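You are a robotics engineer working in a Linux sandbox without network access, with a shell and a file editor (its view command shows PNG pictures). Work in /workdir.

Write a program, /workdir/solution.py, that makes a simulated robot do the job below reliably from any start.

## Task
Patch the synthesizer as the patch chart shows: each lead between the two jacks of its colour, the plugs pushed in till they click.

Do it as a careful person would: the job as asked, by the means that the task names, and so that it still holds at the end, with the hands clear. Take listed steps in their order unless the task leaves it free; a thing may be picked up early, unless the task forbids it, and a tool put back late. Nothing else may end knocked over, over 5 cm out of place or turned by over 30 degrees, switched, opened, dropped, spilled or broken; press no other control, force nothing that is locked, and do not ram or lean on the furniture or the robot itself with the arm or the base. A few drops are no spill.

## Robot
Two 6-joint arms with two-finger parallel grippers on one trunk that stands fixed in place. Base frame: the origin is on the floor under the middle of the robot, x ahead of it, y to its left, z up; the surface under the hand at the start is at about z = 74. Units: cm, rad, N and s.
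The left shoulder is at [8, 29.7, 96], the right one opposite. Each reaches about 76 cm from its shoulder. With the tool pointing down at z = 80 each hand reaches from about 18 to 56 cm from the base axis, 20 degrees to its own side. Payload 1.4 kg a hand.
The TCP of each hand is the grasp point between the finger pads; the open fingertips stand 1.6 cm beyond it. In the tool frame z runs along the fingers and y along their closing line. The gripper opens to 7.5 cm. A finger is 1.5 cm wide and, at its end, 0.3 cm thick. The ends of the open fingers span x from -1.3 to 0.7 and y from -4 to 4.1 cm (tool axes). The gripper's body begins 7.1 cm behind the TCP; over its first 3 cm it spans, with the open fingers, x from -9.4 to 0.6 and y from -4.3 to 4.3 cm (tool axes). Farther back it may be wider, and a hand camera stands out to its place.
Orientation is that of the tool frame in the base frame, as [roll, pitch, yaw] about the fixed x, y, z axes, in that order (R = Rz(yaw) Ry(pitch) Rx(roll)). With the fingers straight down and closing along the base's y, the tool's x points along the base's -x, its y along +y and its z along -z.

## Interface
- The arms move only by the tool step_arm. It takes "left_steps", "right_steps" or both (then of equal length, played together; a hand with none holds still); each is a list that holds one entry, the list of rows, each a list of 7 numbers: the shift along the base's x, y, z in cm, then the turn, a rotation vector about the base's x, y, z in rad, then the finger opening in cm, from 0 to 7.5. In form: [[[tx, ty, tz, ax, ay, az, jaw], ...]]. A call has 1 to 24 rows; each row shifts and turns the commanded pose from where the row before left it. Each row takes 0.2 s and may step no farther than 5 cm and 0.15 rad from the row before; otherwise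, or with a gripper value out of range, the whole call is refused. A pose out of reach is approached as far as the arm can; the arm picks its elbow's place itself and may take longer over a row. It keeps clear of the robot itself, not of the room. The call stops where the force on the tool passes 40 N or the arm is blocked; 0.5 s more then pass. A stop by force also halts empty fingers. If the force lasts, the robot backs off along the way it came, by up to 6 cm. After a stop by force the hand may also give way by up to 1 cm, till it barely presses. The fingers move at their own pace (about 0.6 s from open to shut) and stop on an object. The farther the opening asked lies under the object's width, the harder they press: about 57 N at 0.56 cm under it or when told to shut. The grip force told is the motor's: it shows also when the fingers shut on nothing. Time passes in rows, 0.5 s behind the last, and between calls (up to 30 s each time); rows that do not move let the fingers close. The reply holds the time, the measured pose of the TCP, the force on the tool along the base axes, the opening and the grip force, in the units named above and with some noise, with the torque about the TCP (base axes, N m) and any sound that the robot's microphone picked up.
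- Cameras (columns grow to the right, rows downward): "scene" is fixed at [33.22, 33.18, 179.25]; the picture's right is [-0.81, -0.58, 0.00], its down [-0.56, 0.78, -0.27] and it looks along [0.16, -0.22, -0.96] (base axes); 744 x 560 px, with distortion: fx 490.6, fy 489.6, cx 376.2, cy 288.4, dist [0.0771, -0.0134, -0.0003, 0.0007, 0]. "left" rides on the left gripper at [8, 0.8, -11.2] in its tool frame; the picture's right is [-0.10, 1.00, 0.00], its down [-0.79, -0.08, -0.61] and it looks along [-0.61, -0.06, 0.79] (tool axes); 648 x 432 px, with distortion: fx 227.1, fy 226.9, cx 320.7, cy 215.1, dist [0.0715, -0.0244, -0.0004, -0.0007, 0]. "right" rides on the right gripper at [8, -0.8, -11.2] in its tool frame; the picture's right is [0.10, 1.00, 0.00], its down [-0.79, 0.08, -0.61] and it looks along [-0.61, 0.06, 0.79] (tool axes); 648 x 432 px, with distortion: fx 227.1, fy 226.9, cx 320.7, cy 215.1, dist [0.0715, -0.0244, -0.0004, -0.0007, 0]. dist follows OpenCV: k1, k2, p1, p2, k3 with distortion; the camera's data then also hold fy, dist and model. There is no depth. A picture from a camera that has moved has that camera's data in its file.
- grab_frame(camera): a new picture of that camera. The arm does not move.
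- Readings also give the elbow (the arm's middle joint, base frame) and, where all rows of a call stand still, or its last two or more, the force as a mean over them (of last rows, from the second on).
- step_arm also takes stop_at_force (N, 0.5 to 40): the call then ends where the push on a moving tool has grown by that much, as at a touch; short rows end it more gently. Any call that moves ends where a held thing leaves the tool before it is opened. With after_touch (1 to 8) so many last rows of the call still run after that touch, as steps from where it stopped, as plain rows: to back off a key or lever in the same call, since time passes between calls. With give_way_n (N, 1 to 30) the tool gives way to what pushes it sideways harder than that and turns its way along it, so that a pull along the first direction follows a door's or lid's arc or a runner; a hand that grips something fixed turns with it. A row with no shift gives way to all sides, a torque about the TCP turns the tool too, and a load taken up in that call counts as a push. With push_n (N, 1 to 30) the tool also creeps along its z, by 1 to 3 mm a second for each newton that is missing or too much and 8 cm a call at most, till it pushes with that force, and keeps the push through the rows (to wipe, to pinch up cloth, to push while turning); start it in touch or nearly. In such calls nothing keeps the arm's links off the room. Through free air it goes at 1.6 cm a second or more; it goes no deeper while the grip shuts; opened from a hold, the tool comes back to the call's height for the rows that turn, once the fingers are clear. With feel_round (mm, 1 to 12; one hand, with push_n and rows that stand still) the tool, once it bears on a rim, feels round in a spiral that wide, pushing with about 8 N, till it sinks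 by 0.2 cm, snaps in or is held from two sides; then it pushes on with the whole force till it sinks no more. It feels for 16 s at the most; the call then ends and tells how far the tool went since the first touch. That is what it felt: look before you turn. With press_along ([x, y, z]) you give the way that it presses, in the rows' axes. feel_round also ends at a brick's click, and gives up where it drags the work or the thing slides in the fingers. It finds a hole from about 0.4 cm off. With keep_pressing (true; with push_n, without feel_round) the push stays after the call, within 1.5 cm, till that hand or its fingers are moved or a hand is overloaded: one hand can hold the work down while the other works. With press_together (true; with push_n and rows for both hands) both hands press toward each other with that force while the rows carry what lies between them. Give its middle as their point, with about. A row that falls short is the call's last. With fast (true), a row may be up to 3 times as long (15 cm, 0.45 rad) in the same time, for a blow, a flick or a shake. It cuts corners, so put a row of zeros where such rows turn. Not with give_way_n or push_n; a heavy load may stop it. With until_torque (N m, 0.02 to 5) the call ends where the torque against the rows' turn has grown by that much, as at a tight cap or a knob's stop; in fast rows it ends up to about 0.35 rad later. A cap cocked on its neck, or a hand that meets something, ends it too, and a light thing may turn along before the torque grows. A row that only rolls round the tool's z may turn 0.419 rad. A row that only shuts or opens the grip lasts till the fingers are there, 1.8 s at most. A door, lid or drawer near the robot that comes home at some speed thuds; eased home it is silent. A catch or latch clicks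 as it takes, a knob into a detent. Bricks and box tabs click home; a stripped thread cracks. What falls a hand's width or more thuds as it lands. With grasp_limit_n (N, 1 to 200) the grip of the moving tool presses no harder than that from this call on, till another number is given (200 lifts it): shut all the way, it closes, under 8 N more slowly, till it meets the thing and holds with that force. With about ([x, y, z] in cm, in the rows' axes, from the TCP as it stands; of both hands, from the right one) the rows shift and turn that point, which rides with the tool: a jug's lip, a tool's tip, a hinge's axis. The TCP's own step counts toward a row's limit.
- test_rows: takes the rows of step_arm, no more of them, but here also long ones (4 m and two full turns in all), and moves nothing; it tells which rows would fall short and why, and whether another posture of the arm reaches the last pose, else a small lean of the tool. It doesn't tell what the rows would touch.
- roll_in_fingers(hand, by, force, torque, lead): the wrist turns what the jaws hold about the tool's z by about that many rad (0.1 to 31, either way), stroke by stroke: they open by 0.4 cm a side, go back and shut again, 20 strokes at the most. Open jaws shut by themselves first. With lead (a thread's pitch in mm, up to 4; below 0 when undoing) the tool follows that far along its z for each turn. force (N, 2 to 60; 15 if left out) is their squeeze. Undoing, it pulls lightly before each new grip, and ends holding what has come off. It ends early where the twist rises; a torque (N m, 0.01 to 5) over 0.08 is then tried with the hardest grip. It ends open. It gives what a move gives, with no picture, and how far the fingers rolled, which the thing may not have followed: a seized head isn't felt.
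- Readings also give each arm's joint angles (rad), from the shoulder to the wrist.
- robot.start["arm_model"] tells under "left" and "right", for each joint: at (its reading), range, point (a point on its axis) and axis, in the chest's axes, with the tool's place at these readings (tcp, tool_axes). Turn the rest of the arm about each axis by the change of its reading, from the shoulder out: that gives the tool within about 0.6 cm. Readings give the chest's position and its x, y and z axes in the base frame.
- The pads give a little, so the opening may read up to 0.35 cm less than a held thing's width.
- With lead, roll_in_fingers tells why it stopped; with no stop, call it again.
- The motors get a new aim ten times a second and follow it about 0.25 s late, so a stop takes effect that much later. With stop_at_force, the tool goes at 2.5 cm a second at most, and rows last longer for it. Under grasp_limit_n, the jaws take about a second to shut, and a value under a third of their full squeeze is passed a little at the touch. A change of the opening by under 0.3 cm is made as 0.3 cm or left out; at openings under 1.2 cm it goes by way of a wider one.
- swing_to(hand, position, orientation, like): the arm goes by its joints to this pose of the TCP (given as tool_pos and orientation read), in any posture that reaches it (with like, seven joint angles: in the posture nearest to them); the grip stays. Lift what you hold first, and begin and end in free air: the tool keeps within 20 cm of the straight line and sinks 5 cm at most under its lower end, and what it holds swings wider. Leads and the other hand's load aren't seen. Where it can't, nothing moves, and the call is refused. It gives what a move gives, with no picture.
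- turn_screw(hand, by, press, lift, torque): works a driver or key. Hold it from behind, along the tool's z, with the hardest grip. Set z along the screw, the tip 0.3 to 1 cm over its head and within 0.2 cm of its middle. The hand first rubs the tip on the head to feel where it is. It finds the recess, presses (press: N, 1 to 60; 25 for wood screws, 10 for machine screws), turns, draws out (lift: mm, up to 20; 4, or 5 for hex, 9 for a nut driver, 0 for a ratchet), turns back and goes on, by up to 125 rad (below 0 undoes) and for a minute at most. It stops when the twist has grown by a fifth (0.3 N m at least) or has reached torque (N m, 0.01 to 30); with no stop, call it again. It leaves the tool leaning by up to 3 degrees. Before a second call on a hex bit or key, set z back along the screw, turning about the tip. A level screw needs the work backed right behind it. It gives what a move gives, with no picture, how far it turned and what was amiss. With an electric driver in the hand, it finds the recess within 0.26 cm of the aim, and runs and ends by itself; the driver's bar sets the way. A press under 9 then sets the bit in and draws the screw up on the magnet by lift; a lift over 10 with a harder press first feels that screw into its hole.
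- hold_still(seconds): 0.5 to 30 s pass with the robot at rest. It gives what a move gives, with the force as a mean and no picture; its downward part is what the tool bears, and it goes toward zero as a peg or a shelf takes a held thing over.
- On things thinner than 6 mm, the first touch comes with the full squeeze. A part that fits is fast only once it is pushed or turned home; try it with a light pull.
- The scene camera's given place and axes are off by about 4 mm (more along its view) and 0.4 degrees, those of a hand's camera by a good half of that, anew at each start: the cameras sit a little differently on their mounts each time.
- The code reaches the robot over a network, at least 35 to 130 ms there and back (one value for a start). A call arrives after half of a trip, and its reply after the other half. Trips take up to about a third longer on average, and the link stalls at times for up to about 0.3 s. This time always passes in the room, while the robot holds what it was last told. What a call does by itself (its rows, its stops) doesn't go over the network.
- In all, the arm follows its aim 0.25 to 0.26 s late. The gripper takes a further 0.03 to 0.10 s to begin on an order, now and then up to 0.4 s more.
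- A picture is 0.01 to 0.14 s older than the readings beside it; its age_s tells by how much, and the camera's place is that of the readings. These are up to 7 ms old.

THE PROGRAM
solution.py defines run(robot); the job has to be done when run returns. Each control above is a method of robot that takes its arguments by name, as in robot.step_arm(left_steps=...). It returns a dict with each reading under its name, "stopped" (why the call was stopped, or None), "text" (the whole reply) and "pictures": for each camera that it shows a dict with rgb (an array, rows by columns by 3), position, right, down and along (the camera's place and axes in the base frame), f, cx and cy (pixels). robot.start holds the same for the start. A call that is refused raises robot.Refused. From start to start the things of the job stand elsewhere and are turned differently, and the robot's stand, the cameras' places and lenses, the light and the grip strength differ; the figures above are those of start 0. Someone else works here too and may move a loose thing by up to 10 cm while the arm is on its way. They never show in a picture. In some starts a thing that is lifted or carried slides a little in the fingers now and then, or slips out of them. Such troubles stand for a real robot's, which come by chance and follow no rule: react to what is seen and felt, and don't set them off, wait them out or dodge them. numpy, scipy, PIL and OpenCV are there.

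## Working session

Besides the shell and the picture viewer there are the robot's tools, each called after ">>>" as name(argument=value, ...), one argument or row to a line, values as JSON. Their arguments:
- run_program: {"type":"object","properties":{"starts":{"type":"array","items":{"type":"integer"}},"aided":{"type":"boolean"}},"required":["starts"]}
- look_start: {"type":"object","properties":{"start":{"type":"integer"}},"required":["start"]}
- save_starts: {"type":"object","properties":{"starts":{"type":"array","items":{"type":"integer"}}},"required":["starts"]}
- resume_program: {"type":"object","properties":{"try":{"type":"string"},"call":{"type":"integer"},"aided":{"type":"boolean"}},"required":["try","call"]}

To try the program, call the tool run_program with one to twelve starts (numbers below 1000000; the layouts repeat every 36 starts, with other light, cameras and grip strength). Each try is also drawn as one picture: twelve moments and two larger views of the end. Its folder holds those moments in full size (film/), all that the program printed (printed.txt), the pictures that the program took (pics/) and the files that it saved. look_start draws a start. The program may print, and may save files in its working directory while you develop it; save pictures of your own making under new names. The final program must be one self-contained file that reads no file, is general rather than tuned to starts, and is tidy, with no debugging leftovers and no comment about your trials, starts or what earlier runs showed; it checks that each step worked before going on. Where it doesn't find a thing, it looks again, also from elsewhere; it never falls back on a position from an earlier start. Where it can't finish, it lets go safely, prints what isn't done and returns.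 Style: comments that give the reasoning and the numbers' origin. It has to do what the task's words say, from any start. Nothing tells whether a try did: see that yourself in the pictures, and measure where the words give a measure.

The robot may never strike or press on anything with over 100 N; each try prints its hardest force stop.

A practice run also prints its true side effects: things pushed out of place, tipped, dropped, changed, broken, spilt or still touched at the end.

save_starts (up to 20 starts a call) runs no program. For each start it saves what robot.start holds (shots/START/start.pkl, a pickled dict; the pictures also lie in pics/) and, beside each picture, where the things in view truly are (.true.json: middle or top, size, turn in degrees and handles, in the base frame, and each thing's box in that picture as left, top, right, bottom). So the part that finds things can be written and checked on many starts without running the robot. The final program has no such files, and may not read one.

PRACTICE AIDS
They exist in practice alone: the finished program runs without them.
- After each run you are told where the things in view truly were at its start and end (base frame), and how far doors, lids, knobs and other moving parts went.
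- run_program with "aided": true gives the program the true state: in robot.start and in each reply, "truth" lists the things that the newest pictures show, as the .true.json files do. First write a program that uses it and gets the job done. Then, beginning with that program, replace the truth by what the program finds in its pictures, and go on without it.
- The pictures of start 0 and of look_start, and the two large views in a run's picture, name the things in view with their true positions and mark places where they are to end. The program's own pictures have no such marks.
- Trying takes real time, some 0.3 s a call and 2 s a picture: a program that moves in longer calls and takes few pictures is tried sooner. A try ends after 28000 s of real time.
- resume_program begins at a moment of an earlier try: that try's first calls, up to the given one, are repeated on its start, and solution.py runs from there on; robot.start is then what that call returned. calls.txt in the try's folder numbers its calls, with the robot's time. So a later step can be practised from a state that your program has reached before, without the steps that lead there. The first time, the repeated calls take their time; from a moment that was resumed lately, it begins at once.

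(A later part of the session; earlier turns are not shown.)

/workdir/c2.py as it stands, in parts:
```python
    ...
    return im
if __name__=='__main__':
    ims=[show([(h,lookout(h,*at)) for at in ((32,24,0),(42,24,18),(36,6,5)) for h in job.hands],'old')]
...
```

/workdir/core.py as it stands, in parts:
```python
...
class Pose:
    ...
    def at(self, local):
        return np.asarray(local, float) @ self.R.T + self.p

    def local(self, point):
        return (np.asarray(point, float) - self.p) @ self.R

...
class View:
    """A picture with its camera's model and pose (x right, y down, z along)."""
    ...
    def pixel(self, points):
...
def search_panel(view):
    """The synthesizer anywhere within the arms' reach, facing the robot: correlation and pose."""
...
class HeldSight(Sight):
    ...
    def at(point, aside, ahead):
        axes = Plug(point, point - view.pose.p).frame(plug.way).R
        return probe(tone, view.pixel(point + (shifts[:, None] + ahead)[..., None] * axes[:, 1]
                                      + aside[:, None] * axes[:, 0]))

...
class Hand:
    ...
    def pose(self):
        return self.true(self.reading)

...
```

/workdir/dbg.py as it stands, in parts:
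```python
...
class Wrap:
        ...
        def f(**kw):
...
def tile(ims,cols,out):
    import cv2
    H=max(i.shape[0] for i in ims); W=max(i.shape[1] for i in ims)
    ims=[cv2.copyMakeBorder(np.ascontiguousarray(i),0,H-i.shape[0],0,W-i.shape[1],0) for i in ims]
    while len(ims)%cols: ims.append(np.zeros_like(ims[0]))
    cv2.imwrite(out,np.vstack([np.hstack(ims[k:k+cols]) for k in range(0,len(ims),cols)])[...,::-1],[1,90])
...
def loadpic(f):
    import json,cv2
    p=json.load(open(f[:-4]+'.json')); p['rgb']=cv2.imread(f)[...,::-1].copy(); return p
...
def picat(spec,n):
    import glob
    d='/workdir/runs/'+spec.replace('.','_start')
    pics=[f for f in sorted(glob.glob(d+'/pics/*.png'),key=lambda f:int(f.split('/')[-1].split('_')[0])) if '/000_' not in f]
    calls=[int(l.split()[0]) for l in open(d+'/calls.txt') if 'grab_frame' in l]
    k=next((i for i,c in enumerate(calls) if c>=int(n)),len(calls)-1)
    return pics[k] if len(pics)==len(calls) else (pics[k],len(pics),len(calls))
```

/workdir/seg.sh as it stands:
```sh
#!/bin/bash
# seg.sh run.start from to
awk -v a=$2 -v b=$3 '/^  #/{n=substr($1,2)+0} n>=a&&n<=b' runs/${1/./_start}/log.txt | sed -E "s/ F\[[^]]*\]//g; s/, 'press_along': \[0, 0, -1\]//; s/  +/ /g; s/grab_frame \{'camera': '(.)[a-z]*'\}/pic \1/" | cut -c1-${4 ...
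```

>>> run_program(
  starts=[77,78,79,80,81,82,83,84,86,87,89,90],
)

```text
start 77: the program ran to its end; ended at 1485 s after 932 calls; force stops 0; side effects: none; picture: runs/035_start77/film.png
truly, at the start (base frame, cm): red patch lead middle [54.0, -30.5, 74.3]; red plug middle [51.3, -21.6, 74.7], turned -15.0 degrees; red plug middle [55.5, -20.9, 74.7], turned -13.0 degrees; yellow patch lead middle [40.4, 23.9, 74.3]; yellow plug middle [34.3, 15.7, 74.7], turned -64.0 degrees; yellow plug middle [38.2, 14.0, 74.7], turned -160.0 degrees; green patch lead middle [65.5, -26.3, 74.3]; green plug middle [66.9, -16.2, 74.7], turned -49.0 degrees; green plug middle [70.9, -17.6, 74.7], turned -92.0 degrees; blue patch lead middle [32.6, 40.8, 74.3]; blue plug middle [34.8, 30.9, 74.7], turned -36.0 degrees; blue plug middle [38.6, 32.6, 74.7], turned 2.0 degrees; pink patch lead middle [44.1, -31.0, 74.3]; pink plug middle [42.9, -21.0, 74.7], turned -46.0 degrees; pink plug middle [47.0, -22.0, 74.7], turned -161.0 degrees; purple patch lead middle [47.2, 38.3, 74.3]
truly, at the end (base frame, cm): red patch lead middle [48.3, 14.1, 81.6]; red plug middle [45.9, 11.1, 79.8], turned 150.0 degrees; red plug middle [53.7, 15.8, 79.8], turned -117.0 degrees; yellow patch lead middle [49.4, 10.6, 83.8]; yellow plug middle [49.7, 15.6, 79.8], turned -43.0 degrees; yellow plug middle [54.1, 2.6, 79.8], turned 145.0 degrees; green patch lead middle [42.9, 12.4, 83.1]; green plug middle [46.0, 6.7, 79.8], turned 17.0 degrees; green plug middle [45.7, 15.5, 79.8], turned 133.0 degrees; blue patch lead middle [47.5, 6.0, 84.3]; blue plug middle [49.8, 11.3, 79.8], turned 1.0 degrees; blue plug middle [50.2, -1.9, 79.8], turned 169.0 degrees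; pink patch lead middle [50.7, 10.5, 84.1]; pink plug middle [54.0, 7.0, 79.8], turned 128.0 degrees; pink plug middle [53.9, 11.4, 79.8], turned -140.0 degrees; purple patch lead middle [51.0, 5.3, 82.9]

start 78: the program ran to its end; ended at 1287 s after 855 calls; force stops 0; side effects: none; picture: runs/035_start78/film.png
truly, at the start (base frame, cm): red patch lead middle [49.0, -34.6, 74.3]; red plug middle [46.6, -25.2, 74.7], turned -16.0 degrees; red plug middle [50.8, -24.8, 74.7], turned -14.0 degrees; yellow patch lead middle [39.7, 35.4, 74.3]; yellow plug middle [38.5, 25.3, 74.7], turned -23.0 degrees; yellow plug middle [42.7, 25.7, 74.7], turned -67.0 degrees; green patch lead middle [56.2, -33.1, 74.3]; green plug middle [55.5, -23.0, 74.7], turned -35.0 degrees; green plug middle [59.7, -23.5, 74.7], turned -79.0 degrees; blue patch lead middle [31.2, 34.5, 74.3]; blue plug middle [29.5, 24.5, 74.7], turned -77.0 degrees; blue plug middle [33.7, 24.6, 74.7], turned -20.0 degrees; pink patch lead middle [39.1, -36.1, 74.3]; pink plug middle [36.5, -26.6, 74.7], turned -22.0 degrees; pink plug middle [40.6, -26.7, 74.7], turned -140.0 degrees; purple patch lead middle [49.2, 32.0, 74.3]
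truly, at the end (base frame, cm): red patch lead middle [44.5, 4.1, 82.3]; red plug middle [47.9, 10.3, 79.8], turned -9.0 degrees; red plug middle [39.8, 6.0, 79.8], turned 163.0 degrees; yellow patch lead middle [45.3, 5.4, 82.0]; yellow plug middle [47.7, -2.9, 79.8], turned -130.0 degrees; yellow plug middle [43.9, 10.3, 79.8], turned -2.0 degrees; green patch lead middle [36.9, 3.9, 84.4]; green plug middle [39.8, 1.6, 79.8], turned -160.0 degrees; green plug middle [39.9, 10.4, 79.8], turned 32.0 degrees; blue patch lead middle [43.7, 1.0, 82.8]; blue plug middle [43.6, -7.3, 79.8], turned -126.0 degrees; blue plug middle [43.8, 5.9, 79.8], turned -15.0 degrees; pink patch lead middle [44.8, 4.2, 84.5]; pink plug middle [47.8, 1.5, 79.8], turned 166.0 degrees; pink plug middle [47.8, 5.9, 79.8], turned -8.0 degrees; purple patch lead middle [46.3, 0.0, 82.7]

start 79: the program ran to its end; ended at 1405 s after 872 calls; force stops 1, the hardest at 40 N; side effects: none; picture: runs/035_start79/film.png
truly, at the start (base frame, cm): red patch lead middle [44.2, -35.7, 74.3]; red plug middle [41.5, -27.0, 74.7], turned -13.0 degrees; red plug middle [45.7, -26.3, 74.7], turned -9.0 degrees; yellow patch lead middle [31.7, 29.6, 74.3]; yellow plug middle [32.0, 19.4, 74.7], turned -10.0 degrees; yellow plug middle [36.1, 20.4, 74.7], turned -76.0 degrees; green patch lead middle [58.8, -24.1, 74.3]; green plug middle [57.9, -14.0, 74.7], turned -36.0 degrees; green plug middle [62.1, -14.5, 74.7], turned -79.0 degrees; blue patch lead middle [36.4, 40.7, 74.3]; blue plug middle [34.7, 30.8, 74.7], turned -159.0 degrees; blue plug middle [38.8, 30.9, 74.7], turned -4.0 degrees; pink patch lead middle [33.9, -34.1, 74.3]; pink plug middle [32.7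, -24.0, 74.7], turned -35.0 degrees; pink plug middle [36.9, -24.4, 74.7], turned -30.0 degrees; purple patch lead middle [46.9, 28.6, 74.3]
truly, at the end (base frame, cm): red patch lead middle [35.9, 9.0, 81.8]; red plug middle [42.4, 9.1, 79.8], turned -4.0 degrees; red plug middle [34.3, 4.8, 79.8], turned 116.0 degrees; yellow patch lead middle [38.6, 3.7, 81.9]; yellow plug middle [42.2, -4.1, 79.8], turned -16.0 degrees; yellow plug middle [38.4, 9.2, 79.8], turned 166.0 degrees; green patch lead middle [32.0, 3.3, 82.0]; green plug middle [34.2, 0.4, 79.8], turned -148.0 degrees; green plug middle [34.4, 9.2, 79.8], turned 25.0 degrees; blue patch lead middle [37.1, 0.0, 82.5]; blue plug middle [38.1, -8.4, 79.8], turned -142.0 degrees; blue plug middle [38.3, 4.8, 79.8], turned -23.0 degrees; pink patch lead middle [40.3, -0.6, 83.4]; pink plug middle [42.3, 4.7, 79.8], turned -60.0 degrees; pink plug middle [42.3, 0.3, 79.8], turned 169.0 degrees; purple patch lead middle [37.9, -1.9, 82.7]

start 80: the program ran to its end; ended at 1351 s after 888 calls; force stops 0; side effects: none; picture: runs/035_start80/film.png
truly, at the start (base frame, cm): red patch lead middle [47.8, -37.8, 74.3]; red plug middle [47.1, -27.6, 74.7], turned -129.0 degrees; red plug middle [51.2, -28.2, 74.7], turned -33.0 degrees; yellow patch lead middle [38.7, 29.1, 74.3]; yellow plug middle [38.3, 19.0, 74.7], turned -15.0 degrees; yellow plug middle [42.4, 19.7, 74.7], turned -71.0 degrees; green patch lead middle [60.7, -37.4, 74.3]; green plug middle [59.1, -27.3, 74.7], turned -32.0 degrees; green plug middle [63.3, -27.5, 74.7], turned -75.0 degrees; blue patch lead middle [30.0, 29.6, 74.3]; blue plug middle [26.7, 20.0, 74.7], turned -85.0 degrees; blue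 plug middle [30.9, 19.5, 74.7], turned -28.0 degrees; pink patch lead middle [41.7, -38.4, 74.3]; pink plug middle [37.8, -29.0, 74.7], turned -17.0 degrees; pink plug middle [42.0, -28.2, 74.7], turned -20.0 degrees; purple patch lead middle [48.1, 30.3, 74.3]
truly, at the end (base frame, cm): red patch lead middle [44.8, -0.3, 82.5]; red plug middle [42.1, -0.3, 79.8], turned -166.0 degrees; red plug middle [49.0, 5.6, 79.8], turned 23.0 degrees; yellow patch lead middle [46.9, -0.9, 82.3]; yellow plug middle [45.1, 4.8, 79.8], turned -4.0 degrees; yellow plug middle [51.8, -7.4, 79.8], turned 172.0 degrees; green patch lead middle [39.7, -2.3, 82.7]; green plug middle [43.0, -4.7, 79.8], turned 170.0 degrees; green plug middle [41.2, 3.9, 79.8], turned 19.0 degrees; blue patch lead middle [45.7, -7.0, 82.4]; blue plug middle [46.0, 0.5, 79.8], turned -109.0 degrees; blue plug middle [48.7, -12.5, 79.8], turned 30.0 degrees; pink patch lead middle [48.1, -3.9, 82.6]; pink plug middle [50.0, 1.3, 79.8], turned -31.0 degrees; pink plug middle [50.8, -3.0, 79.8], turned -171.0 degrees; purple patch lead middle [46.1, -9.9, 85.8]

start 81: the program ran to its end; ended at 1375 s after 894 calls; force stops 0; side effects: none; picture: runs/035_start81/film.png
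truly, at the start (base frame, cm): red patch lead middle [43.8, -29.4, 74.3]; red plug middle [41.1, -19.8, 74.7], turned -14.0 degrees; red plug middle [45.3, -19.4, 74.7], turned -12.0 degrees; yellow patch lead middle [33.0, 39.3, 74.7]; yellow plug middle [31.2, 29.7, 74.8], turned 0.0 degrees; yellow plug middle [35.1, 29.7, 74.7], turned 16.0 degrees; green patch lead middle [50.9, -25.7, 74.3]; green plug middle [48.7, -15.8, 74.7], turned -27.0 degrees; green plug middle [52.9, -15.8, 74.7], turned -72.0 degrees; blue patch lead middle [22.1, 31.8, 74.3]; blue plug middle [22.7, 21.7, 74.7], turned -63.0 degrees; blue plug middle [26.7, 22.8, 74.7], turned -7.0 degrees; pink patch lead middle [36.2, -27.4, 74.3]; pink plug middle [32.3, -18.0, 74.7], turned -25.0 degrees; pink plug middle [36.4, -17.2, 74.7], turned -15.0 degrees; purple patch lead middle [44.3, 36.6, 74.3]
truly, at the end (base frame, cm): red patch lead middle [37.5, 18.0, 86.3]; red plug middle [35.7, 12.7, 79.8], turned 142.0 degrees; red plug middle [43.9, 16.7, 79.8], turned -93.0 degrees; yellow patch lead middle [41.2, 11.5, 81.8]; yellow plug middle [39.9, 16.9, 79.8], turned -134.0 degrees; yellow plug middle [43.3, 3.5, 79.8], turned -19.0 degrees; green patch lead middle [37.6, 10.2, 81.9]; green plug middle [36.0, 17.1, 79.8], turned -27.0 degrees; green plug middle [35.5, 8.3, 79.8], turned -154.0 degrees; blue patch lead middle [38.7, 8.1, 82.7]; blue plug middle [39.7, 12.5, 79.8], turned -178.0 degrees; blue plug middle [39.0, -0.7, 79.8], turned -14.0 degrees; pink patch lead middle [41.7, 6.1, 82.2]; pink plug middle [43.7, 12.3, 79.8], turned -49.0 degrees; pink plug middle [43.5, 7.9, 79.8], turned 159.0 degrees; purple patch lead middle [42.1, 6.4, 82.6]

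start 82: the program ran to its end; ended at 1398 s after 860 calls; force stops 0; side effects: none; picture: runs/035_start82/film.png
truly, at the start (base frame, cm): red patch lead middle [43.4, -45.1, 74.3]; red plug middle [40.7, -35.6, 74.7], turned -36.0 degrees; red plug middle [44.9, -35.6, 74.7], turned -85.0 degrees; yellow patch lead middle [34.2, 23.5, 74.3]; yellow plug middle [31.7, 13.6, 74.7], turned -27.0 degrees; yellow plug middle [35.9, 13.4, 74.7], turned -83.0 degrees; green patch lead middle [52.3, -47.4, 74.3]; green plug middle [50.2, -37.4, 74.7], turned -30.0 degrees; green plug middle [54.4, -37.4, 74.7], turned -72.0 degrees; blue patch lead middle [25.9, 21.2, 74.3]; blue plug middle [24.0, 11.2, 74.7], turned -77.0 degrees; blue plug middle [28.2, 11.3, 74.7], turned -20.0 degrees; pink patch lead middle [24.5, -32.4, 74.3]; pink plug middle [24.6, -22.2, 74.7], turned -61.0 degrees; pink plug middle [28.7, -23.2, 74.7], turned -47.0 degrees; purple patch lead middle [42.3, 19.6, 74.3]
truly, at the end (base frame, cm): red patch lead middle [40.9, -4.1, 82.4]; red plug middle [47.0, -0.1, 79.8], turned 64.0 degrees; red plug middle [39.0, -4.6, 79.8], turned 143.0 degrees; yellow patch lead middle [43.1, -5.4, 82.5]; yellow plug middle [47.1, -13.3, 79.8], turned -6.0 degrees; yellow plug middle [43.0, -0.1, 79.8], turned 166.0 degrees; green patch lead middle [35.2, -4.3, 84.7]; green plug middle [39.0, -0.2, 79.8], turned 167.0 degrees; green plug middle [39.1, -9.0, 79.8], turned 6.0 degrees; blue patch lead middle [41.1, -12.7, 82.4]; blue plug middle [43.0, -4.6, 79.8], turned -98.0 degrees; blue plug middle [43.2, -17.7, 79.8], turned -37.0 degrees; pink patch lead middle [43.5, -7.6, 83.9]; pink plug middle [47.1, -8.9,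 79.8], turned -179.0 degrees; pink plug middle [47.0, -4.5, 79.8], turned -5.0 degrees; purple patch lead middle [42.0, -14.6, 86.0]

start 83: the program ran to its end; ended at 1238 s after 825 calls; force stops 0; side effects: none; picture: runs/035_start83/film.png
truly, at the start (base frame, cm): red patch lead middle [46.4, -26.3, 74.3]; red plug middle [45.1, -16.2, 74.7], turned -128.0 degrees; red plug middle [49.3, -16.6, 74.7], turned -28.0 degrees; yellow patch lead middle [40.3, 36.5, 74.3]; yellow plug middle [38.1, 26.4, 74.7], turned -88.0 degrees; yellow plug middle [42.4, 26.7, 74.7], turned -20.0 degrees; green patch lead middle [54.7, -26.3, 74.3]; green plug middle [53.6, -16.2, 74.7], turned -35.0 degrees; green plug middle [57.8, -16.6, 74.7], turned -78.0 degrees; blue patch lead middle [32.3, 29.1, 74.3]; blue plug middle [28.5, 19.7, 74.7], turned -89.0 degrees; blue plug middle [32.6, 19.0, 74.7], turned -32.0 degrees; pink patch lead middle [35.4, -15.6, 74.3]; pink plug middle [28.6, -8.0, 74.7], turned 2.0 degrees; pink plug middle [32.2, -5.9, 74.7], turned 6.0 degrees; purple patch lead middle [47.4, 40.1, 74.3]
truly, at the end (base frame, cm): red patch lead middle [41.6, 17.9, 85.8]; red plug middle [40.3, 12.2, 79.8], turned 82.0 degrees; red plug middle [48.2, 16.8, 79.8], turned -26.0 degrees; yellow patch lead middle [44.7, 11.0, 82.6]; yellow plug middle [44.2, 16.7, 79.8], turned 1.0 degrees; yellow plug middle [48.5, 3.6, 79.8], turned 154.0 degrees; green patch lead middle [41.3, 9.3, 82.3]; green plug middle [40.2, 16.6, 79.8], turned -40.0 degrees; green plug middle [40.4, 7.8, 80.0], turned -155.0 degrees; blue patch lead middle [43.0, 7.6, 82.7]; blue plug middle [44.3, 12.3, 79.8], turned 9.0 degrees; blue plug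 middle [44.6, -0.9, 79.8], turned 146.0 degrees; pink patch lead middle [47.9, 9.2, 84.2]; pink plug middle [48.3, 12.4, 79.8], turned -127.0 degrees; pink plug middle [48.4, 8.0, 79.8], turned -39.0 degrees; purple patch lead middle [43.6, 4.6, 84.6]

start 84: the program ran to its end; ended at 1303 s after 885 calls; force stops 0; side effects: none; picture: runs/035_start84/film.png
truly, at the start (base frame, cm): red patch lead middle [52.9, -46.3, 74.3]; red plug middle [52.0, -36.5, 74.7], turned -35.0 degrees; red plug middle [56.2, -36.5, 74.7], turned -28.0 degrees; yellow patch lead middle [44.2, 23.1, 74.3]; yellow plug middle [42.5, 13.0, 74.7], turned -22.0 degrees; yellow plug middle [46.7, 13.2, 74.7], turned -78.0 degrees; green patch lead middle [66.3, -43.4, 74.3]; green plug middle [63.4, -33.7, 74.7], turned -24.0 degrees; green plug middle [67.5, -33.3, 74.7], turned -67.0 degrees; blue patch lead middle [37.1, 23.7, 74.3]; blue plug middle [34.4, 13.9, 74.7], turned -82.0 degrees; blue plug middle [38.5, 13.6, 74.7], turned -25.0 degrees; pink patch lead middle [43.0, -42.7, 74.3]; pink plug middle [41.6, -32.6, 74.7], turned -34.0 degrees; pink plug middle [45.8, -32.9, 74.7], turned -29.0 degrees; purple patch lead middle [51.3, 25.9, 74.3]
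truly, at the end (base frame, cm): red patch lead middle [45.6, -5.9, 82.7]; red plug middle [44.0, -5.6, 79.8], turned -135.0 degrees; red plug middle [51.7, -0.8, 79.8], turned -27.0 degrees; yellow patch lead middle [51.6, -8.9, 82.3]; yellow plug middle [52.5, -13.9, 79.8], turned -78.0 degrees; yellow plug middle [47.8, -1.0, 79.8], turned -119.0 degrees; green patch lead middle [41.8, -7.9, 81.7]; green plug middle [44.3, -10.0, 79.8], turned -15.0 degrees; green plug middle [43.8, -1.2, 79.8], turned -165.0 degrees; blue patch lead middle [47.3, -13.6, 83.7]; blue plug middle [48.8, -18.6, 79.8], turned -52.0 degrees; blue plug middle [48.0, -5.4, 79.8], turned -119.0 degrees; pink patch lead middle [50.0, -10.2, 82.7]; pink plug middle [52.0, -5.1, 79.8], turned -47.0 degrees; pink plug middle [52.2, -9.5, 79.8], turned 175.0 degrees; purple patch lead middle [47.4, -14.8, 83.5]

start 86: the program ran to its end; ended at 1313 s after 852 calls; force stops 0; side effects: none; picture: runs/035_start86/film.png
truly, at the start (base frame, cm): red patch lead middle [55.0, -45.9, 74.3]; red plug middle [52.3, -36.1, 74.7], turned -98.0 degrees; red plug middle [56.5, -35.9, 74.7], turned -21.0 degrees; yellow patch lead middle [41.8, 20.1, 74.3]; yellow plug middle [42.7, 10.0, 74.7], turned -8.0 degrees; yellow plug middle [46.7, 11.2, 74.7], turned -64.0 degrees; green patch lead middle [61.2, -47.9, 74.3]; green plug middle [61.6, -37.8, 74.7], turned -42.0 degrees; green plug middle [65.7, -38.8, 74.7], turned -57.0 degrees; blue patch lead middle [33.4, 17.0, 74.3]; blue plug middle [31.3, 7.1, 74.7], turned -78.0 degrees; blue plug middle [35.4, 7.0, 74.7], turned -22.0 degrees; pink patch lead middle [49.2, -48.0, 74.3]; pink plug middle [43.7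, -39.4, 74.7], turned -6.0 degrees; pink plug middle [47.6, -38.0, 74.7], turned -10.0 degrees; purple patch lead middle [55.5, 15.3, 74.3]
truly, at the end (base frame, cm): red patch lead middle [46.4, -10.9, 83.1]; red plug middle [51.2, -4.5, 79.8], turned -31.0 degrees; red plug middle [43.1, -8.7, 79.8], turned 166.0 degrees; yellow patch lead middle [50.4, -12.8, 82.1]; yellow plug middle [50.9, -17.7, 79.8], turned -74.0 degrees; yellow plug middle [47.2, -4.4, 79.8], turned -119.0 degrees; green patch lead middle [40.9, -10.0, 82.4]; green plug middle [43.0, -13.1, 79.8], turned 175.0 degrees; green plug middle [43.2, -4.3, 79.8], turned 9.0 degrees; blue patch lead middle [45.3, -16.7, 83.7]; blue plug middle [46.8, -22.0, 79.8], turned -73.0 degrees; blue plug middle [47.1, -8.8, 79.8], turned -119.0 degrees; pink patch lead middle [48.8, -14.9, 83.3]; pink plug middle [51.1, -8.9, 79.8], turned -38.0 degrees; pink plug middle [51.0, -13.3, 79.8], turned 146.0 degrees; purple patch lead middle [45.4, -18.9, 85.8]

start 87: the program ran to its end; ended at 1250 s after 804 calls; force stops 1, the hardest at 40 N; side effects: none; picture: runs/035_start87/film.png
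truly, at the start (base frame, cm): red patch lead middle [44.4, -35.9, 74.3]; red plug middle [42.5, -27.2, 74.7], turned -19.0 degrees; red plug middle [46.7, -26.8, 74.7], turned -15.0 degrees; yellow patch lead middle [37.0, 35.1, 74.3]; yellow plug middle [33.1, 25.7, 74.7], turned -35.0 degrees; yellow plug middle [37.2, 24.9, 74.7], turned -91.0 degrees; green patch lead middle [57.6, -29.5, 74.3]; green plug middle [55.6, -19.5, 74.7], turned -29.0 degrees; green plug middle [59.8, -19.5, 74.7], turned -72.0 degrees; blue patch lead middle [23.2, 33.6, 74.3]; blue plug middle [22.5, 23.5, 74.7], turned -71.0 degrees; blue plug middle [26.6, 24.0, 74.7], turned -14.0 degrees; pink patch lead middle [34.6, -35.4, 74.3]; pink plug middle [32.1, -25.6, 74.7], turned -12.0 degrees; pink plug middle [36.3, -25.5, 74.7], turned -24.0 degrees; purple patch lead middle [42.6, 31.8, 74.3]
truly, at the end (base frame, cm): red patch lead middle [36.7, 5.8, 82.2]; red plug middle [34.6, 6.8, 79.8], turned -105.0 degrees; red plug middle [43.2, 9.8, 79.8], turned -23.0 degrees; yellow patch lead middle [39.0, 5.8, 82.4]; yellow plug middle [41.0, -3.2, 79.8], turned -142.0 degrees; yellow plug middle [39.2, 10.5, 79.8], turned -8.0 degrees; green patch lead middle [31.5, 5.4, 82.5]; green plug middle [33.9, 2.4, 79.8], turned -150.0 degrees; green plug middle [35.3, 11.1, 79.8], turned 33.0 degrees; blue patch lead middle [34.9, 1.1, 83.6]; blue plug middle [38.5, 6.1, 79.8], turned -17.0 degrees; blue plug middle [36.4, -6.9, 79.8], turned 152.0 degrees; pink patch lead middle [39.3, 1.9, 84.5]; pink plug middle [41.8, 1.1, 79.8], turned -157.0 degrees; pink plug middle [42.5, 5.5, 79.8], turned 17.0 degrees; purple patch lead middle [36.5, -1.3, 83.3]

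start 89: the program ran to its end; ended at 1258 s after 816 calls; force stops 0; side effects: none; picture: runs/035_start89/film.png
truly, at the start (base frame, cm): red patch lead middle [43.3, -36.8, 74.3]; red plug middle [41.5, -26.8, 74.7], turned -125.0 degrees; red plug middle [45.7, -26.9, 74.7], turned -25.0 degrees; yellow patch lead middle [25.4, 15.2, 74.3]; yellow plug middle [22.1, 5.5, 74.7], turned -32.0 degrees; yellow plug middle [26.3, 5.0, 74.7], turned -87.0 degrees; green patch lead middle [63.5, -37.5, 74.3]; green plug middle [57.6, -29.3, 74.7], turned -5.0 degrees; green plug middle [61.4, -27.6, 74.7], turned -48.0 degrees; blue patch lead middle [36.4, 24.2, 74.3]; blue plug middle [34.4, 14.3, 74.7], turned -78.0 degrees; blue plug middle [38.5, 14.3, 74.7], turned -22.0 degrees; pink patch lead middle [35.7, -36.6, 74.3]; pink plug middle [33.7, -26.6, 74.7], turned -30.0 degrees; pink plug middle [37.9, -26.7, 74.7], turned -26.0 degrees; purple patch lead middle [44.8, 27.8, 74.3]
truly, at the end (base frame, cm): red patch lead middle [38.6, -0.3, 81.7]; red plug middle [35.1, 0.2, 79.8], turned -166.0 degrees; red plug middle [43.0, 4.8, 79.8], turned 27.0 degrees; yellow patch lead middle [40.5, 0.7, 82.0]; yellow plug middle [39.0, 4.7, 80.0], turned 126.0 degrees; yellow plug middle [43.3, -8.4, 79.8], turned -16.0 degrees; green patch lead middle [32.8, -2.5, 81.8]; green plug middle [35.2, -4.2, 79.8], turned 16.0 degrees; green plug middle [35.0, 4.6, 79.8], turned -172.0 degrees; blue patch lead middle [39.3, -4.8, 82.9]; blue plug middle [39.4, -12.9, 79.8], turned -132.0 degrees; blue plug middle [39.1, 0.3, 79.8], turned -19.0 degrees; pink patch lead middle [39.4, -2.9, 85.6]; pink plug middle [43.2, -4.0, 79.8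], turned 164.0 degrees; pink plug middle [43.1, 0.4, 79.8], turned 25.0 degrees; purple patch lead middle [41.7, -5.6, 82.8]

start 90: the program ran to its end; ended at 1527 s after 1080 calls; force stops 0; side effects: none; picture: runs/035_start90/film.png
truly, at the start (base frame, cm): red patch lead middle [50.2, -38.0, 74.3]; red plug middle [47.8, -28.1, 74.7], turned -121.0 degrees; red plug middle [52.0, -28.0, 74.7], turned -22.0 degrees; yellow patch lead middle [40.8, 30.6, 74.3]; yellow plug middle [39.0, 20.6, 74.7], turned -45.0 degrees; yellow plug middle [43.2, 20.7, 74.7], turned -45.0 degrees; green patch lead middle [58.6, -37.2, 74.3]; green plug middle [58.1, -27.0, 74.7], turned -39.0 degrees; green plug middle [62.3, -27.7, 74.7], turned -81.0 degrees; blue patch lead middle [30.6, 29.2, 74.3]; blue plug middle [30.2, 19.1, 74.7], turned -69.0 degrees; blue plug middle [34.3, 19.8, 74.7], turned -12.0 degrees; pink patch lead middle [38.6, -36.9, 74.3]; pink plug middle [39.4, -26.8, 74.7], turned -45.0 degrees; pink plug middle [43.4, -27.9, 74.7], turned -41.0 degrees; purple patch lead middle [49.1, 26.6, 74.3]
truly, at the end (base frame, cm): red patch lead middle [41.2, 0.2, 82.3]; red plug middle [38.3, 0.9, 79.8], turned -161.0 degrees; red plug middle [46.1, 5.5, 79.8], turned 27.0 degrees; yellow patch lead middle [42.7, -0.3, 82.3]; yellow plug middle [42.1, 5.4, 79.8], turned 0.0 degrees; yellow plug middle [46.5, -7.7, 79.8], turned 149.0 degrees; green patch lead middle [36.1, -1.1, 82.3]; green plug middle [38.4, -3.5, 79.8], turned -174.0 degrees; green plug middle [38.1, 5.3, 79.8], turned 21.0 degrees; blue patch lead middle [41.8, -4.1, 82.6]; blue plug middle [42.7, -12.2, 79.8], turned -109.0 degrees; blue plug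 middle [42.3, 1.0, 79.8], turned -49.0 degrees; pink patch lead middle [42.7, -2.7, 84.4]; pink plug middle [46.4, -3.2, 79.8], turned -177.0 degrees; pink plug middle [46.2, 1.1, 79.8], turned 8.0 degrees; purple patch lead middle [42.6, -8.8, 85.0]
pink lead: the plug does not click into LFO SINE
pink lead: the plug does not click into LFO SINE
```

```bash
cd /workdir && for d in runs/035_start*; do echo "$d: $(cat $d/printed.txt | tr '\n' ';')"; done; cat > c7.py <<'E'
from dbg import *
from core import *
import glob,cv2
def last(d,k):
    pics=sorted(glob.glob(d+'/pics/*.png'),key=lambda f:int(f.split('/')[-1].split('_')[0])); return pics[-k]
def panelcrop(f,size=(640,480)):
    v=View(loadpic(f)); s,p=search_panel(v)
    c=v.pixel(p.at([1,0,1.5])); k=v.f[0]/v.pose.local(p.p)[2]; w=17*k
    M=np.array([[-size[0]/(2*w),0,0],[0,-size[0]/(2*w),0]]); M[:,2]=np.array(size)/2-M[:,:2]@c
    return cv2.warpAffine(v.rgb,M,size,flags=cv2.INTER_CUBIC)
if __name__=='__main__':
    ims=[]
    for a in sys.argv[3:]:
        d=f'runs/{sys.argv[1]}_start{a}'
        for k in map(int,sys.argv[2].split(',')):
            im=panelcrop(last(d,k)); im=np.uint8(255*(im/255.)**0.8); cv2.putText(im,f'{a}',(3,24),0,0.9,(255,255,0),2); ims.append(im)
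    tile(ims,3,'v/a.jpg')
E
python3 c7.py 035 11,5,3 77 78 79 80
```

```text
runs/035_start77: 
runs/035_start78: 
runs/035_start79: 
runs/035_start80: 
runs/035_start81: 
runs/035_start82: 
runs/035_start83: 
runs/035_start84: 
runs/035_start86: 
runs/035_start87: 
runs/035_start89: 
runs/035_start90: pink lead: the plug does not click into LFO SINE;pink lead: the plug does not click into LFO SINE;
```

View /workdir/v/a.jpg

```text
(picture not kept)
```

```bash
cd /workdir && cat > c7.py <<'E'
from dbg import *
import glob,cv2
def last(d,k):
    pics=sorted(glob.glob(d+'/pics/*.png'),key=lambda f:int(f.split('/')[-1].split('_')[0])); return pics[-k]
ims=[]
for a in sys.argv[3:]:
    d=f'runs/{sys.argv[1]}_start{a}'
    for k in map(int,sys.argv[2].split(',')):
        im=cv2.imread(last(d,k))[...,::-1][25:225,190:456][::-1,::-1]; im=cv2.resize(im,(640,480),interpolation=cv2.INTER_CUBIC)
        im=np.uint8(255*(im/255.)**0.8); cv2.putText(im,f'{a}',(3,24),0,0.9,(255,255,0),2); ims.append(im)
tile(ims,3,'v/a.jpg')
E
python3 c7.py 035 11 77 78 79 80 81 82 83 84 86 87 89 90
```

```text
(no output)
```

View /workdir/v/a.jpg

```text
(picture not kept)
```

```bash
cd /workdir && for s in 79 87; do grep -vE "s (step_arm|grab_frame|hold_still)$" runs/035_start$s/calls.txt | head -5; done; ls runs/035_start79; python3 - <<'E'
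from dbg import *
import glob,cv2
def last(d,k):
    pics=sorted(glob.glob(d+'/pics/*.png'),key=lambda f:int(f.split('/')[-1].split('_')[0])); return pics[-k]
ims=[]
for a in (83,89):
    for k in (11,9,7,5,3,1):
        im=cv2.imread(last(f'runs/035_start{a}',k))[...,::-1][45:215,210:436][::-1,::-1]; im=cv2.resize(im,(640,480),interpolation=cv2.INTER_CUBIC)
        im=np.uint8(255*(im/255.)**0.8); cv2.putText(im,f'{a} {k}',(3,24),0,0.9,(255,255,0),2); ims.append(im)
tile(ims,3,'v/a.jpg')
E
```

```text
calls.txt
film
film.png
pics
printed.txt
solution.py
```

View /workdir/v/a.jpg

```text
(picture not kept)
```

```bash
cd /workdir && f() { ./seg.sh $1 $2 $3 120 | grep -E "^PECK|^drift|^ends|^stir|^push|^taken|^synth|^drawn|^inspected|push_n': 10" | awk '/^drift/{d=$0; next} /^ends/{e=e" "$3"/"$5; next} /^ #/{n=$1; pos=$3" "$4" "$5; next} /^PECK [0-9]/{print n,pos,$0,"|",d,"|",e; e=""; next} {print}'; echo ------; }; f 034.66 795 900; f 034.74 755 850; f 033.88 520 590; f 033.64 730 800; f 033.60 750 815; f 034.65 660 740
```

```text
#796 r:[45.82, -3.23, 82.58] PECK 0 [-0.16 0. -1.5 ] | drift 9 [ 0.1 -0.03 0.03] | 
push 20 0 [-0.07 -0.03 -1.56]
PECK snap
taken 1.26 [1.71 0.01 4.91] [0.42 0. 0.91] [1.73 0. 4.9 ]
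synth [9, 6]
#819 r:[46.29, -7.29, 83.82] PECK 0 [ 0.01 0. -0.35] | drift no panel [ 0.24 -0.16 -0.03] |  -0.32/0.37 -0.32/0.44 -0.32/0.4
#826 r:[46.61, -7.32, 83.85] PECK 1 [-0.08 0.02 0.21] | drift 5 [0.11 0.06 0.16] |  -0.12/0.38 -0.25/0.27
#833 r:[46.33, -7.38, 83.85] PECK 2 [-0.16 -0.09 -0.2 ] | drift no panel [ 0.25 -0.17 -0.01] |  -0.17/0.45 -0.22/0.34
#840 r:[46.85, -7.2, 83.85] PECK 3 [ 0.29 -0.09 0.08] | drift 4 [ 0.35 -0.07 0.02] |  -0.15/0.45 -0.15/0.41
stir
#851 r:[46.18, -7.42, 83.74] PECK 4 [-0.13 0.18 -0.17] | drift no panel [ 0.15 0.05 -0.02] |  -0.17/0.83 -0.02/0.82
#858 r:[46.47, -7.63, 83.87] PECK 5 [-0.22 -0.28 0.29] | drift 4 [ 0.18 -0.03 0.15] |  0.03/0.67 0.0/0.71
#865 r:[46.04, -7.53, 82.78] PECK 6 [-0.15 -0.05 -1.25] | drift no panel [ 0.2 -0.14 -0.01] |  0.0/0.64 -0.02/0.68
push 20 0 [-0.01 0.01 -0.75]
push 22 3.5 [ 0.16 0.15 -1.3 ]
push 22 6 [ 0.18 0.2 -1.93]
push 27 6 [ 0.21 0.19 -2.17]
PECK stalled 3.4157964424091887 0
pushed again
push 20 0 [-0.09 -0.01 -0.54]
synth [15, 0] 0.33
synth [12, 12] 0.26
synth [21, 21] 0.33
synth [13, 13] 0.32
synth [10, 0] 0.28
------
#755 r:[45.0, 4.99, 82.87] PECK 0 [-0.26 0.03 -1.57] | drift 9 [-0.02 0.05 -0.03] | 
push 20 0 [-0.07 -0.02 -1.62]
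PECK snap
taken 1.25 [1.63 0.22 4.87] [0.42 0. 0.91] [1.73 0. 4.9 ]
synth [11, 0] 0.05
#779 r:[45.27, 0.92, 84.09] PECK 0 [ 0.28 -0.08 -0.23] | drift no panel [ 0.03 -0.08 -0.03] |  -0.15/0.94 0.0/0.85 0.0/0.84
#786 r:[45.44, 1.03, 84.15] PECK 1 [-0.01 0.05 0.04] | drift no panel [-0.04 0.03 -0.01] |  0.15/0.74 -0.02/0.82
#793 r:[45.26, 0.76, 84.01] PECK 2 [-0.22 -0.11 -0.09] | drift no panel [ 0.01 -0.02 0.01] |  0.0/0.75 0.0/0.8
#800 r:[45.52, 1.32, 84.16] PECK 3 [0.21 0.04 0.31] | drift 7 [ 0.04 -0.12 0.18] |  0.03/0.85 0.0/0.89
stir
#811 r:[45.05, 1.08, 84.13] PECK 4 [ 0.17 0.22 -0.28] | drift no panel [ 0.04 -0.05 -0.07] |  -0.1/0.82 0.0/0.77
#818 r:[45.52, 0.65, 84.14] PECK 5 [-0.23 -0.24 0.13] | drift no panel [-0.13 0.08 0.03] |  0.1/0.79 0.0/0.89
#825 r:[44.99, 0.85, 82.76] PECK 6 [-0.23 0.03 -1.28] | drift 6 [ 0.01 -0.06 0.13] |  -0.02/0.78 0.0/0.84
push 20 0 [-0.05 -0.02 -0.65]
push 22 3.5 [ 0.1 0.12 -1.05]
push 22 6 [ 0.13 0.14 -1.63]
push 27 6 [ 0.22 0.23 -2.08]
PECK snap
synth [16, 0] 0.19
synth [13, 13] 0.15
synth [20, 20] 0.13
synth [19, 0] 0.1
------
taken 1.25 [1.64 0.2 4.87] [ 0.42 -0. 0.91] [1.73 0. 4.9 ]
synth [24, 24] 0.1
#539 r:[44.46, -7.64, 84.77] PECK 0 [ 0.03 0.01 -0.33] | drift 17 [0.11 0.02 0.22] |  0.83/0.82 -0.02/0.8 -0.02/0.76
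#546 r:[44.74, -7.82, 84.74] PECK 1 [ 0. -0.12 -0.01] | drift 19 [0.03 0.13 0.24] |  -0.07/0.72 -0.72/0.66
#553 r:[44.08, -8.02, 84.74] PECK 2 [-0.26 -0.1 0.01] | drift 17 [0.11 0.02 0.23] |  -0.12/0.89 -0.2/0.76
#560 r:[44.56, -7.52, 84.74] PECK 3 [0.25 0.09 0.01] | drift 18 [0.1 0.02 0.23] |  0.13/0.81 -0.05/0.61
stir
#571 r:[43.66, -7.87, 84.62] PECK 4 [-0.26 0.19 -0.12] | drift 16 [0.09 0. 0.25] |  -0.32/0.69 -0.32/0.5
#578 r:[43.73, -8.37, 84.78] PECK 5 [-0.08 -0.3 0.15] | drift 19 [0.07 0.01 0.22] |  -0.32/0.79 0.0/0.55
#585 r:[43.57, -8.12, 83.27] PECK 6 [ 0.01 0.11 -1.6 ] | drift 12 [0.06 0.12 0.17] |  0.1/0.72 -0.02/0.63
push 20 0 [-0.03 -0.04 -1.6 ]
PECK snap
------
taken 1.27 [1.73 0.07 4.83] [0.42 0. 0.91] [1.73 0. 4.9 ]
synth [20, 0] 0.16
#792 l:[47.48, 7.55, 84.27] PECK 0 [0.1 0.14 0.09] | drift 13 [-0.03 -0.23 0.25] |  0.0/0.56 0.05/0.48 0.03/0.4
#799 l:[47.38, 7.32, 84.24] PECK 1 [ 0.15 0.06 -0.05] | drift 12 [ 0.06 -0.04 0.19] |  0.03/0.47 0.0/0.63
------
#754 r:[45.66, 0.35, 83.07] PECK 1 [-0.1 0. -1.18] | drift 6 [-0.18 0.12 0.03] |  0.0/0.7 0.0/0.79
push 20 0 [ 0.08 0.09 -1.91]
PECK snap
taken 1.25 [1.69 0.01 4.88] [0.42 0. 0.91] [1.73 0. 4.9 ]
synth [10, 0] 0.17
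#778 r:[46.04, -3.68, 83.96] PECK 0 [ 0.05 -0.01 -0.19] | drift no panel [-0.07 0.02 -0.05] |  -0.25/0.91 0.03/0.83 0.0/0.55
#785 r:[46.17, -3.64, 83.98] PECK 1 [-0.12 0. 0.05] | drift no panel [-0.12 0.03 -0.04] |  0.03/0.74 0.0/0.75
#792 r:[45.99, -3.74, 83.87] PECK 2 [-0.18 0.02 -0.14] | drift no panel [-0.11 0.07 -0.06] |  0.0/0.76 -0.02/0.71
#799 r:[46.52, -3.43, 84.04] PECK 3 [0.11 0.09 0.17] | drift no panel [-0.17 0.13 -0.06] |  0.05/0.84 0.03/0.93
stir
#810 r:[45.88, -3.59, 82.75] PECK 4 [-0.24 0.04 -1.22] | drift 5 [-0.03 -0.05 0.01] |  -0.05/0.77 0.0/0.86
push 20 0 [-0.03 -0.03 -0.68]
push 22 3.5 [ 0.13 0.08 -1.24]
push 22 6 [ 0.15 0.14 -1.83]
push 27 6 [ 0.28 0.14 -2.28]
PECK snap
------
synth [16, 0] 0.25
#687 r:[49.18, -3.64, 84.47] PECK 0 [ 0.48 0.08 -0. ] | drift 5 [-0.13 0.28 -0.07] |  -0.12/0.87 -0.02/0.8 0.0/0.72
#694 r:[48.91, -3.48, 84.37] PECK 1 [ 0.25 0.12 -0.15] | drift 6 [ 0.03 0.07 -0.11] |  0.03/0.82 0.0/0.75
#701 r:[48.92, -3.73, 83.18] PECK 2 [-0.02 0.13 -1.19] | drift 6 [-0.01 0.27 -0.1 ] |  0.03/0.78 0.0/0.7
push 20 0 [-0.04 -0.03 -1.15]
push 22 3.5 [ 0.06 0.09 -1.57]
push 22 6 [ 0.12 0.12 -1.69]
push 27 6 [ 0.17 0.14 -1.96]
PECK stalled 2.6444477490386475 0
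pushed again
push 20 0 [-0.06 -0.03 -0.47]
push 22 3.5 [ 0.02 -0.01 -0.56]
push 22 6 [ 0.07 0.06 -0.74]
push 27 6 [ 0.11 0.12 -1.16]
taken 1.26 [1.79 0.13 4.88] [ 0.42 -0. 0.91] [1.73 0. 4.9 ]
synth [21, 20] 0.32
#738 r:[52.7, -12.82, 84.25] PECK 0 [-0.16 -0.1 -0.01] | drift 12 [0.07 0.27 0.2 ] |  -0.22/0.74 0.05/0.69 0.0/0.69
------
```

```bash
cd /workdir && md5sum solution.py final.py old/final_035.py && wc -l solution.py && python3 -m py_compile solution.py && echo compiled && grep -n -i -E "open\(|pickle|np\.load|imread|imwrite|truth|start [0-9]|trial|debug|TODO|earlier run" solution.py; grep -n "^import\|^from" solution.py; grep -n "print(" solution.py
```

```text
36c1a01ff2d47d65a1f14f35c66f7f59  solution.py
36c1a01ff2d47d65a1f14f35c66f7f59  final.py
36c1a01ff2d47d65a1f14f35c66f7f59  old/final_035.py
2048 solution.py
compiled
306:                trial = view.moved(view.pose.nudged(np.r_[0, 0, 0, rad([a, b, c])]))
307:                image = trial.plan(panel, (FAR - 4 + 7, HALF + 7), (15 + 14, 2 * HALF + 14), scale, soft)
311:                    best = score, trial.moved(trial.pose.shifted(shift))
667:    def trial(foot, yaw, scale, template):
674:    best = max((trial([x, panel.p[1], TABLE], yaw, 2, template) for x in np.arange(panel.p[0] + 10, 82, 2)
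679:        best = max((trial([pose.p[0] + dx * step, pose.p[1], TABLE], yaw + rad(dy) * step, 4, template)
13:import time
15:import numpy as np
16:import cv2
17:from scipy.optimize import least_squares
18:from scipy.spatial.transform import Rotation
1902:                print(f'the {self.seated.pop(jack)} plug has come out of {jack_name(jack)}')
1969:            print(f'{colour} lead: {trouble}')
1989:                print(f'{colour} lead: {trouble}')
2018:                print(f'{trouble}; looking again')
2043:        print(f'stopped: {trouble}')
2046:        print('not done: no lead is patched')
2048:        print(f'not done: the {colour} lead,', ' to '.join(jack_name(jack) for jack in job.patch[colour]))
```

```bash
cd /workdir && sed -n 1,140p solution.py
```

```text
"""Patches the synthesizer as its chart shows.

1. Both hands' cameras and the scene camera look at the jacks. That places the synthesizer and
   calibrates the arms, whose readings are some degrees off. Then the chart is read.
2. A lead is picked off the table and regripped in the air, till one hand has a plug by its barrel,
   in line with the fingers, and the other hand holds the second plug out of the way.
3. The hand's camera guides the plug to its jack, and the plug is pushed till its click is heard.
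   The second plug is handed over and goes in likewise.

Each step is chosen by what the hands hold, so work goes on after a miss or a slip.
Lengths are in cm and angles in rad, in the base frame unless said otherwise.
"""
import time

import numpy as np
import cv2
from scipy.optimize import least_squares
from scipy.spatial.transform import Rotation

cv2.setNumThreads(1)
rad = np.radians

# ---------------------------------------------------------------- geometry

UP = np.array([0., 0., 1.])
SIDE = {'left': 1, 'right': -1}
OTHER = {'left': 'right', 'right': 'left'}
TABLE = 74.0    # from the robot's description
FINGERS_DOWN = np.diag([-1., 1., -1.])


def unit(v):
    v = np.asarray(v, float)
    return v / np.maximum(np.linalg.norm(v, axis=-1, keepdims=True), 1e-9)


def norm(v):
    return float(np.linalg.norm(v))


def turn(v):
    return cv2.Rodrigues(np.asarray(v, float))[0]


def turn_vector(R):
    return Rotation.from_matrix(R).as_rotvec()


def rot_x(a):
    c, s = np.cos(a), np.sin(a)
    return np.array([[1, 0, 0], [0, c, -s], [0, s, c]])


def rot_y(a):
    c, s = np.cos(a), np.sin(a)
    return np.array([[c, 0, s], [0, 1, 0], [-s, 0, c]])


def rot_z(a):
    c, s = np.cos(a), np.sin(a)
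    return np.array([[c, -s, 0], [s, c, 0], [0, 0, 1]])


def level(heading):
    return np.array([np.cos(heading), np.sin(heading), 0.])


def angle(a, b):
    return float(np.arccos(np.clip(unit(a) @ unit(b), -1, 1)))


def tool(heading, lean):
    """Fingers leaning from straight down toward the heading, the camera on the low side."""
    return rot_z(heading) @ rot_y(-lean) @ FINGERS_DOWN


class Pose:
    """A frame by its origin p and its axes R. A step between two is a shift and a rotation vector."""

    def __init__(self, p, R):
        self.p, self.R = np.asarray(p, float), R

    def __mul__(self, other):
        return Pose(self.at(other.p), self.R @ other.R)

    def inverse(self):
        return Pose(-self.R.T @ self.p, self.R.T)

    def at(self, local):
        return np.asarray(local, float) @ self.R.T + self.p

    def local(self, point):
        return (np.asarray(point, float) - self.p) @ self.R

    def shifted(self, d):
        return Pose(self.p + d, self.R)

    def nudged(self, x):
        return Pose(self.p + x[:3], turn(x[3:]) @ self.R)

    def to(self, other):
        return np.r_[other.p - self.p, turn_vector(other.R @ self.R.T)]


SAME = Pose(np.zeros(3), np.eye(3))


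def placed(R, local, point):
    """The tool pose of orientation R that has its point `local` at `point`."""
    return Pose(point - R @ np.asarray(local, float), R)


# ---------------------------------------------------------------- the arms
# Link lengths and joint ranges are those of robot.start["arm_model"].

LIMITS = np.array([[-2.58, 3.02], [-1.53, 2.05], [0.45, 3.05],
                   [-1.535, 1.535], [0.04, 3.10], [-2.059, 2.059]])
WRIST_TO_TCP = np.array([4.4, 0., 16.63])


def shoulder(hand):
    return np.array([6., 30. * SIDE[hand], 96.])


def bearing(hand, point):
    d = point - shoulder(hand)
    return float(np.arctan2(d[1], d[0]))


def forward(hand, q):
    """The tool's pose and the points shoulder, elbow, end of forearm, wrist."""
    s = SIDE[hand]
    R = rot_z(-s * q[0])
    top = shoulder(hand) + R @ [2, 0, 0]
    R = R @ rot_y(q[1])
    elbow = top + R @ [0, 0, 26.4]
    R = R @ rot_y(q[2] - np.pi / 2)
    fore = elbow + R @ [24.5, 0, 6]
    R = R @ rot_y(q[3] - np.pi / 2)
    wrist = fore + R @ [0, 0, -7.4]
```

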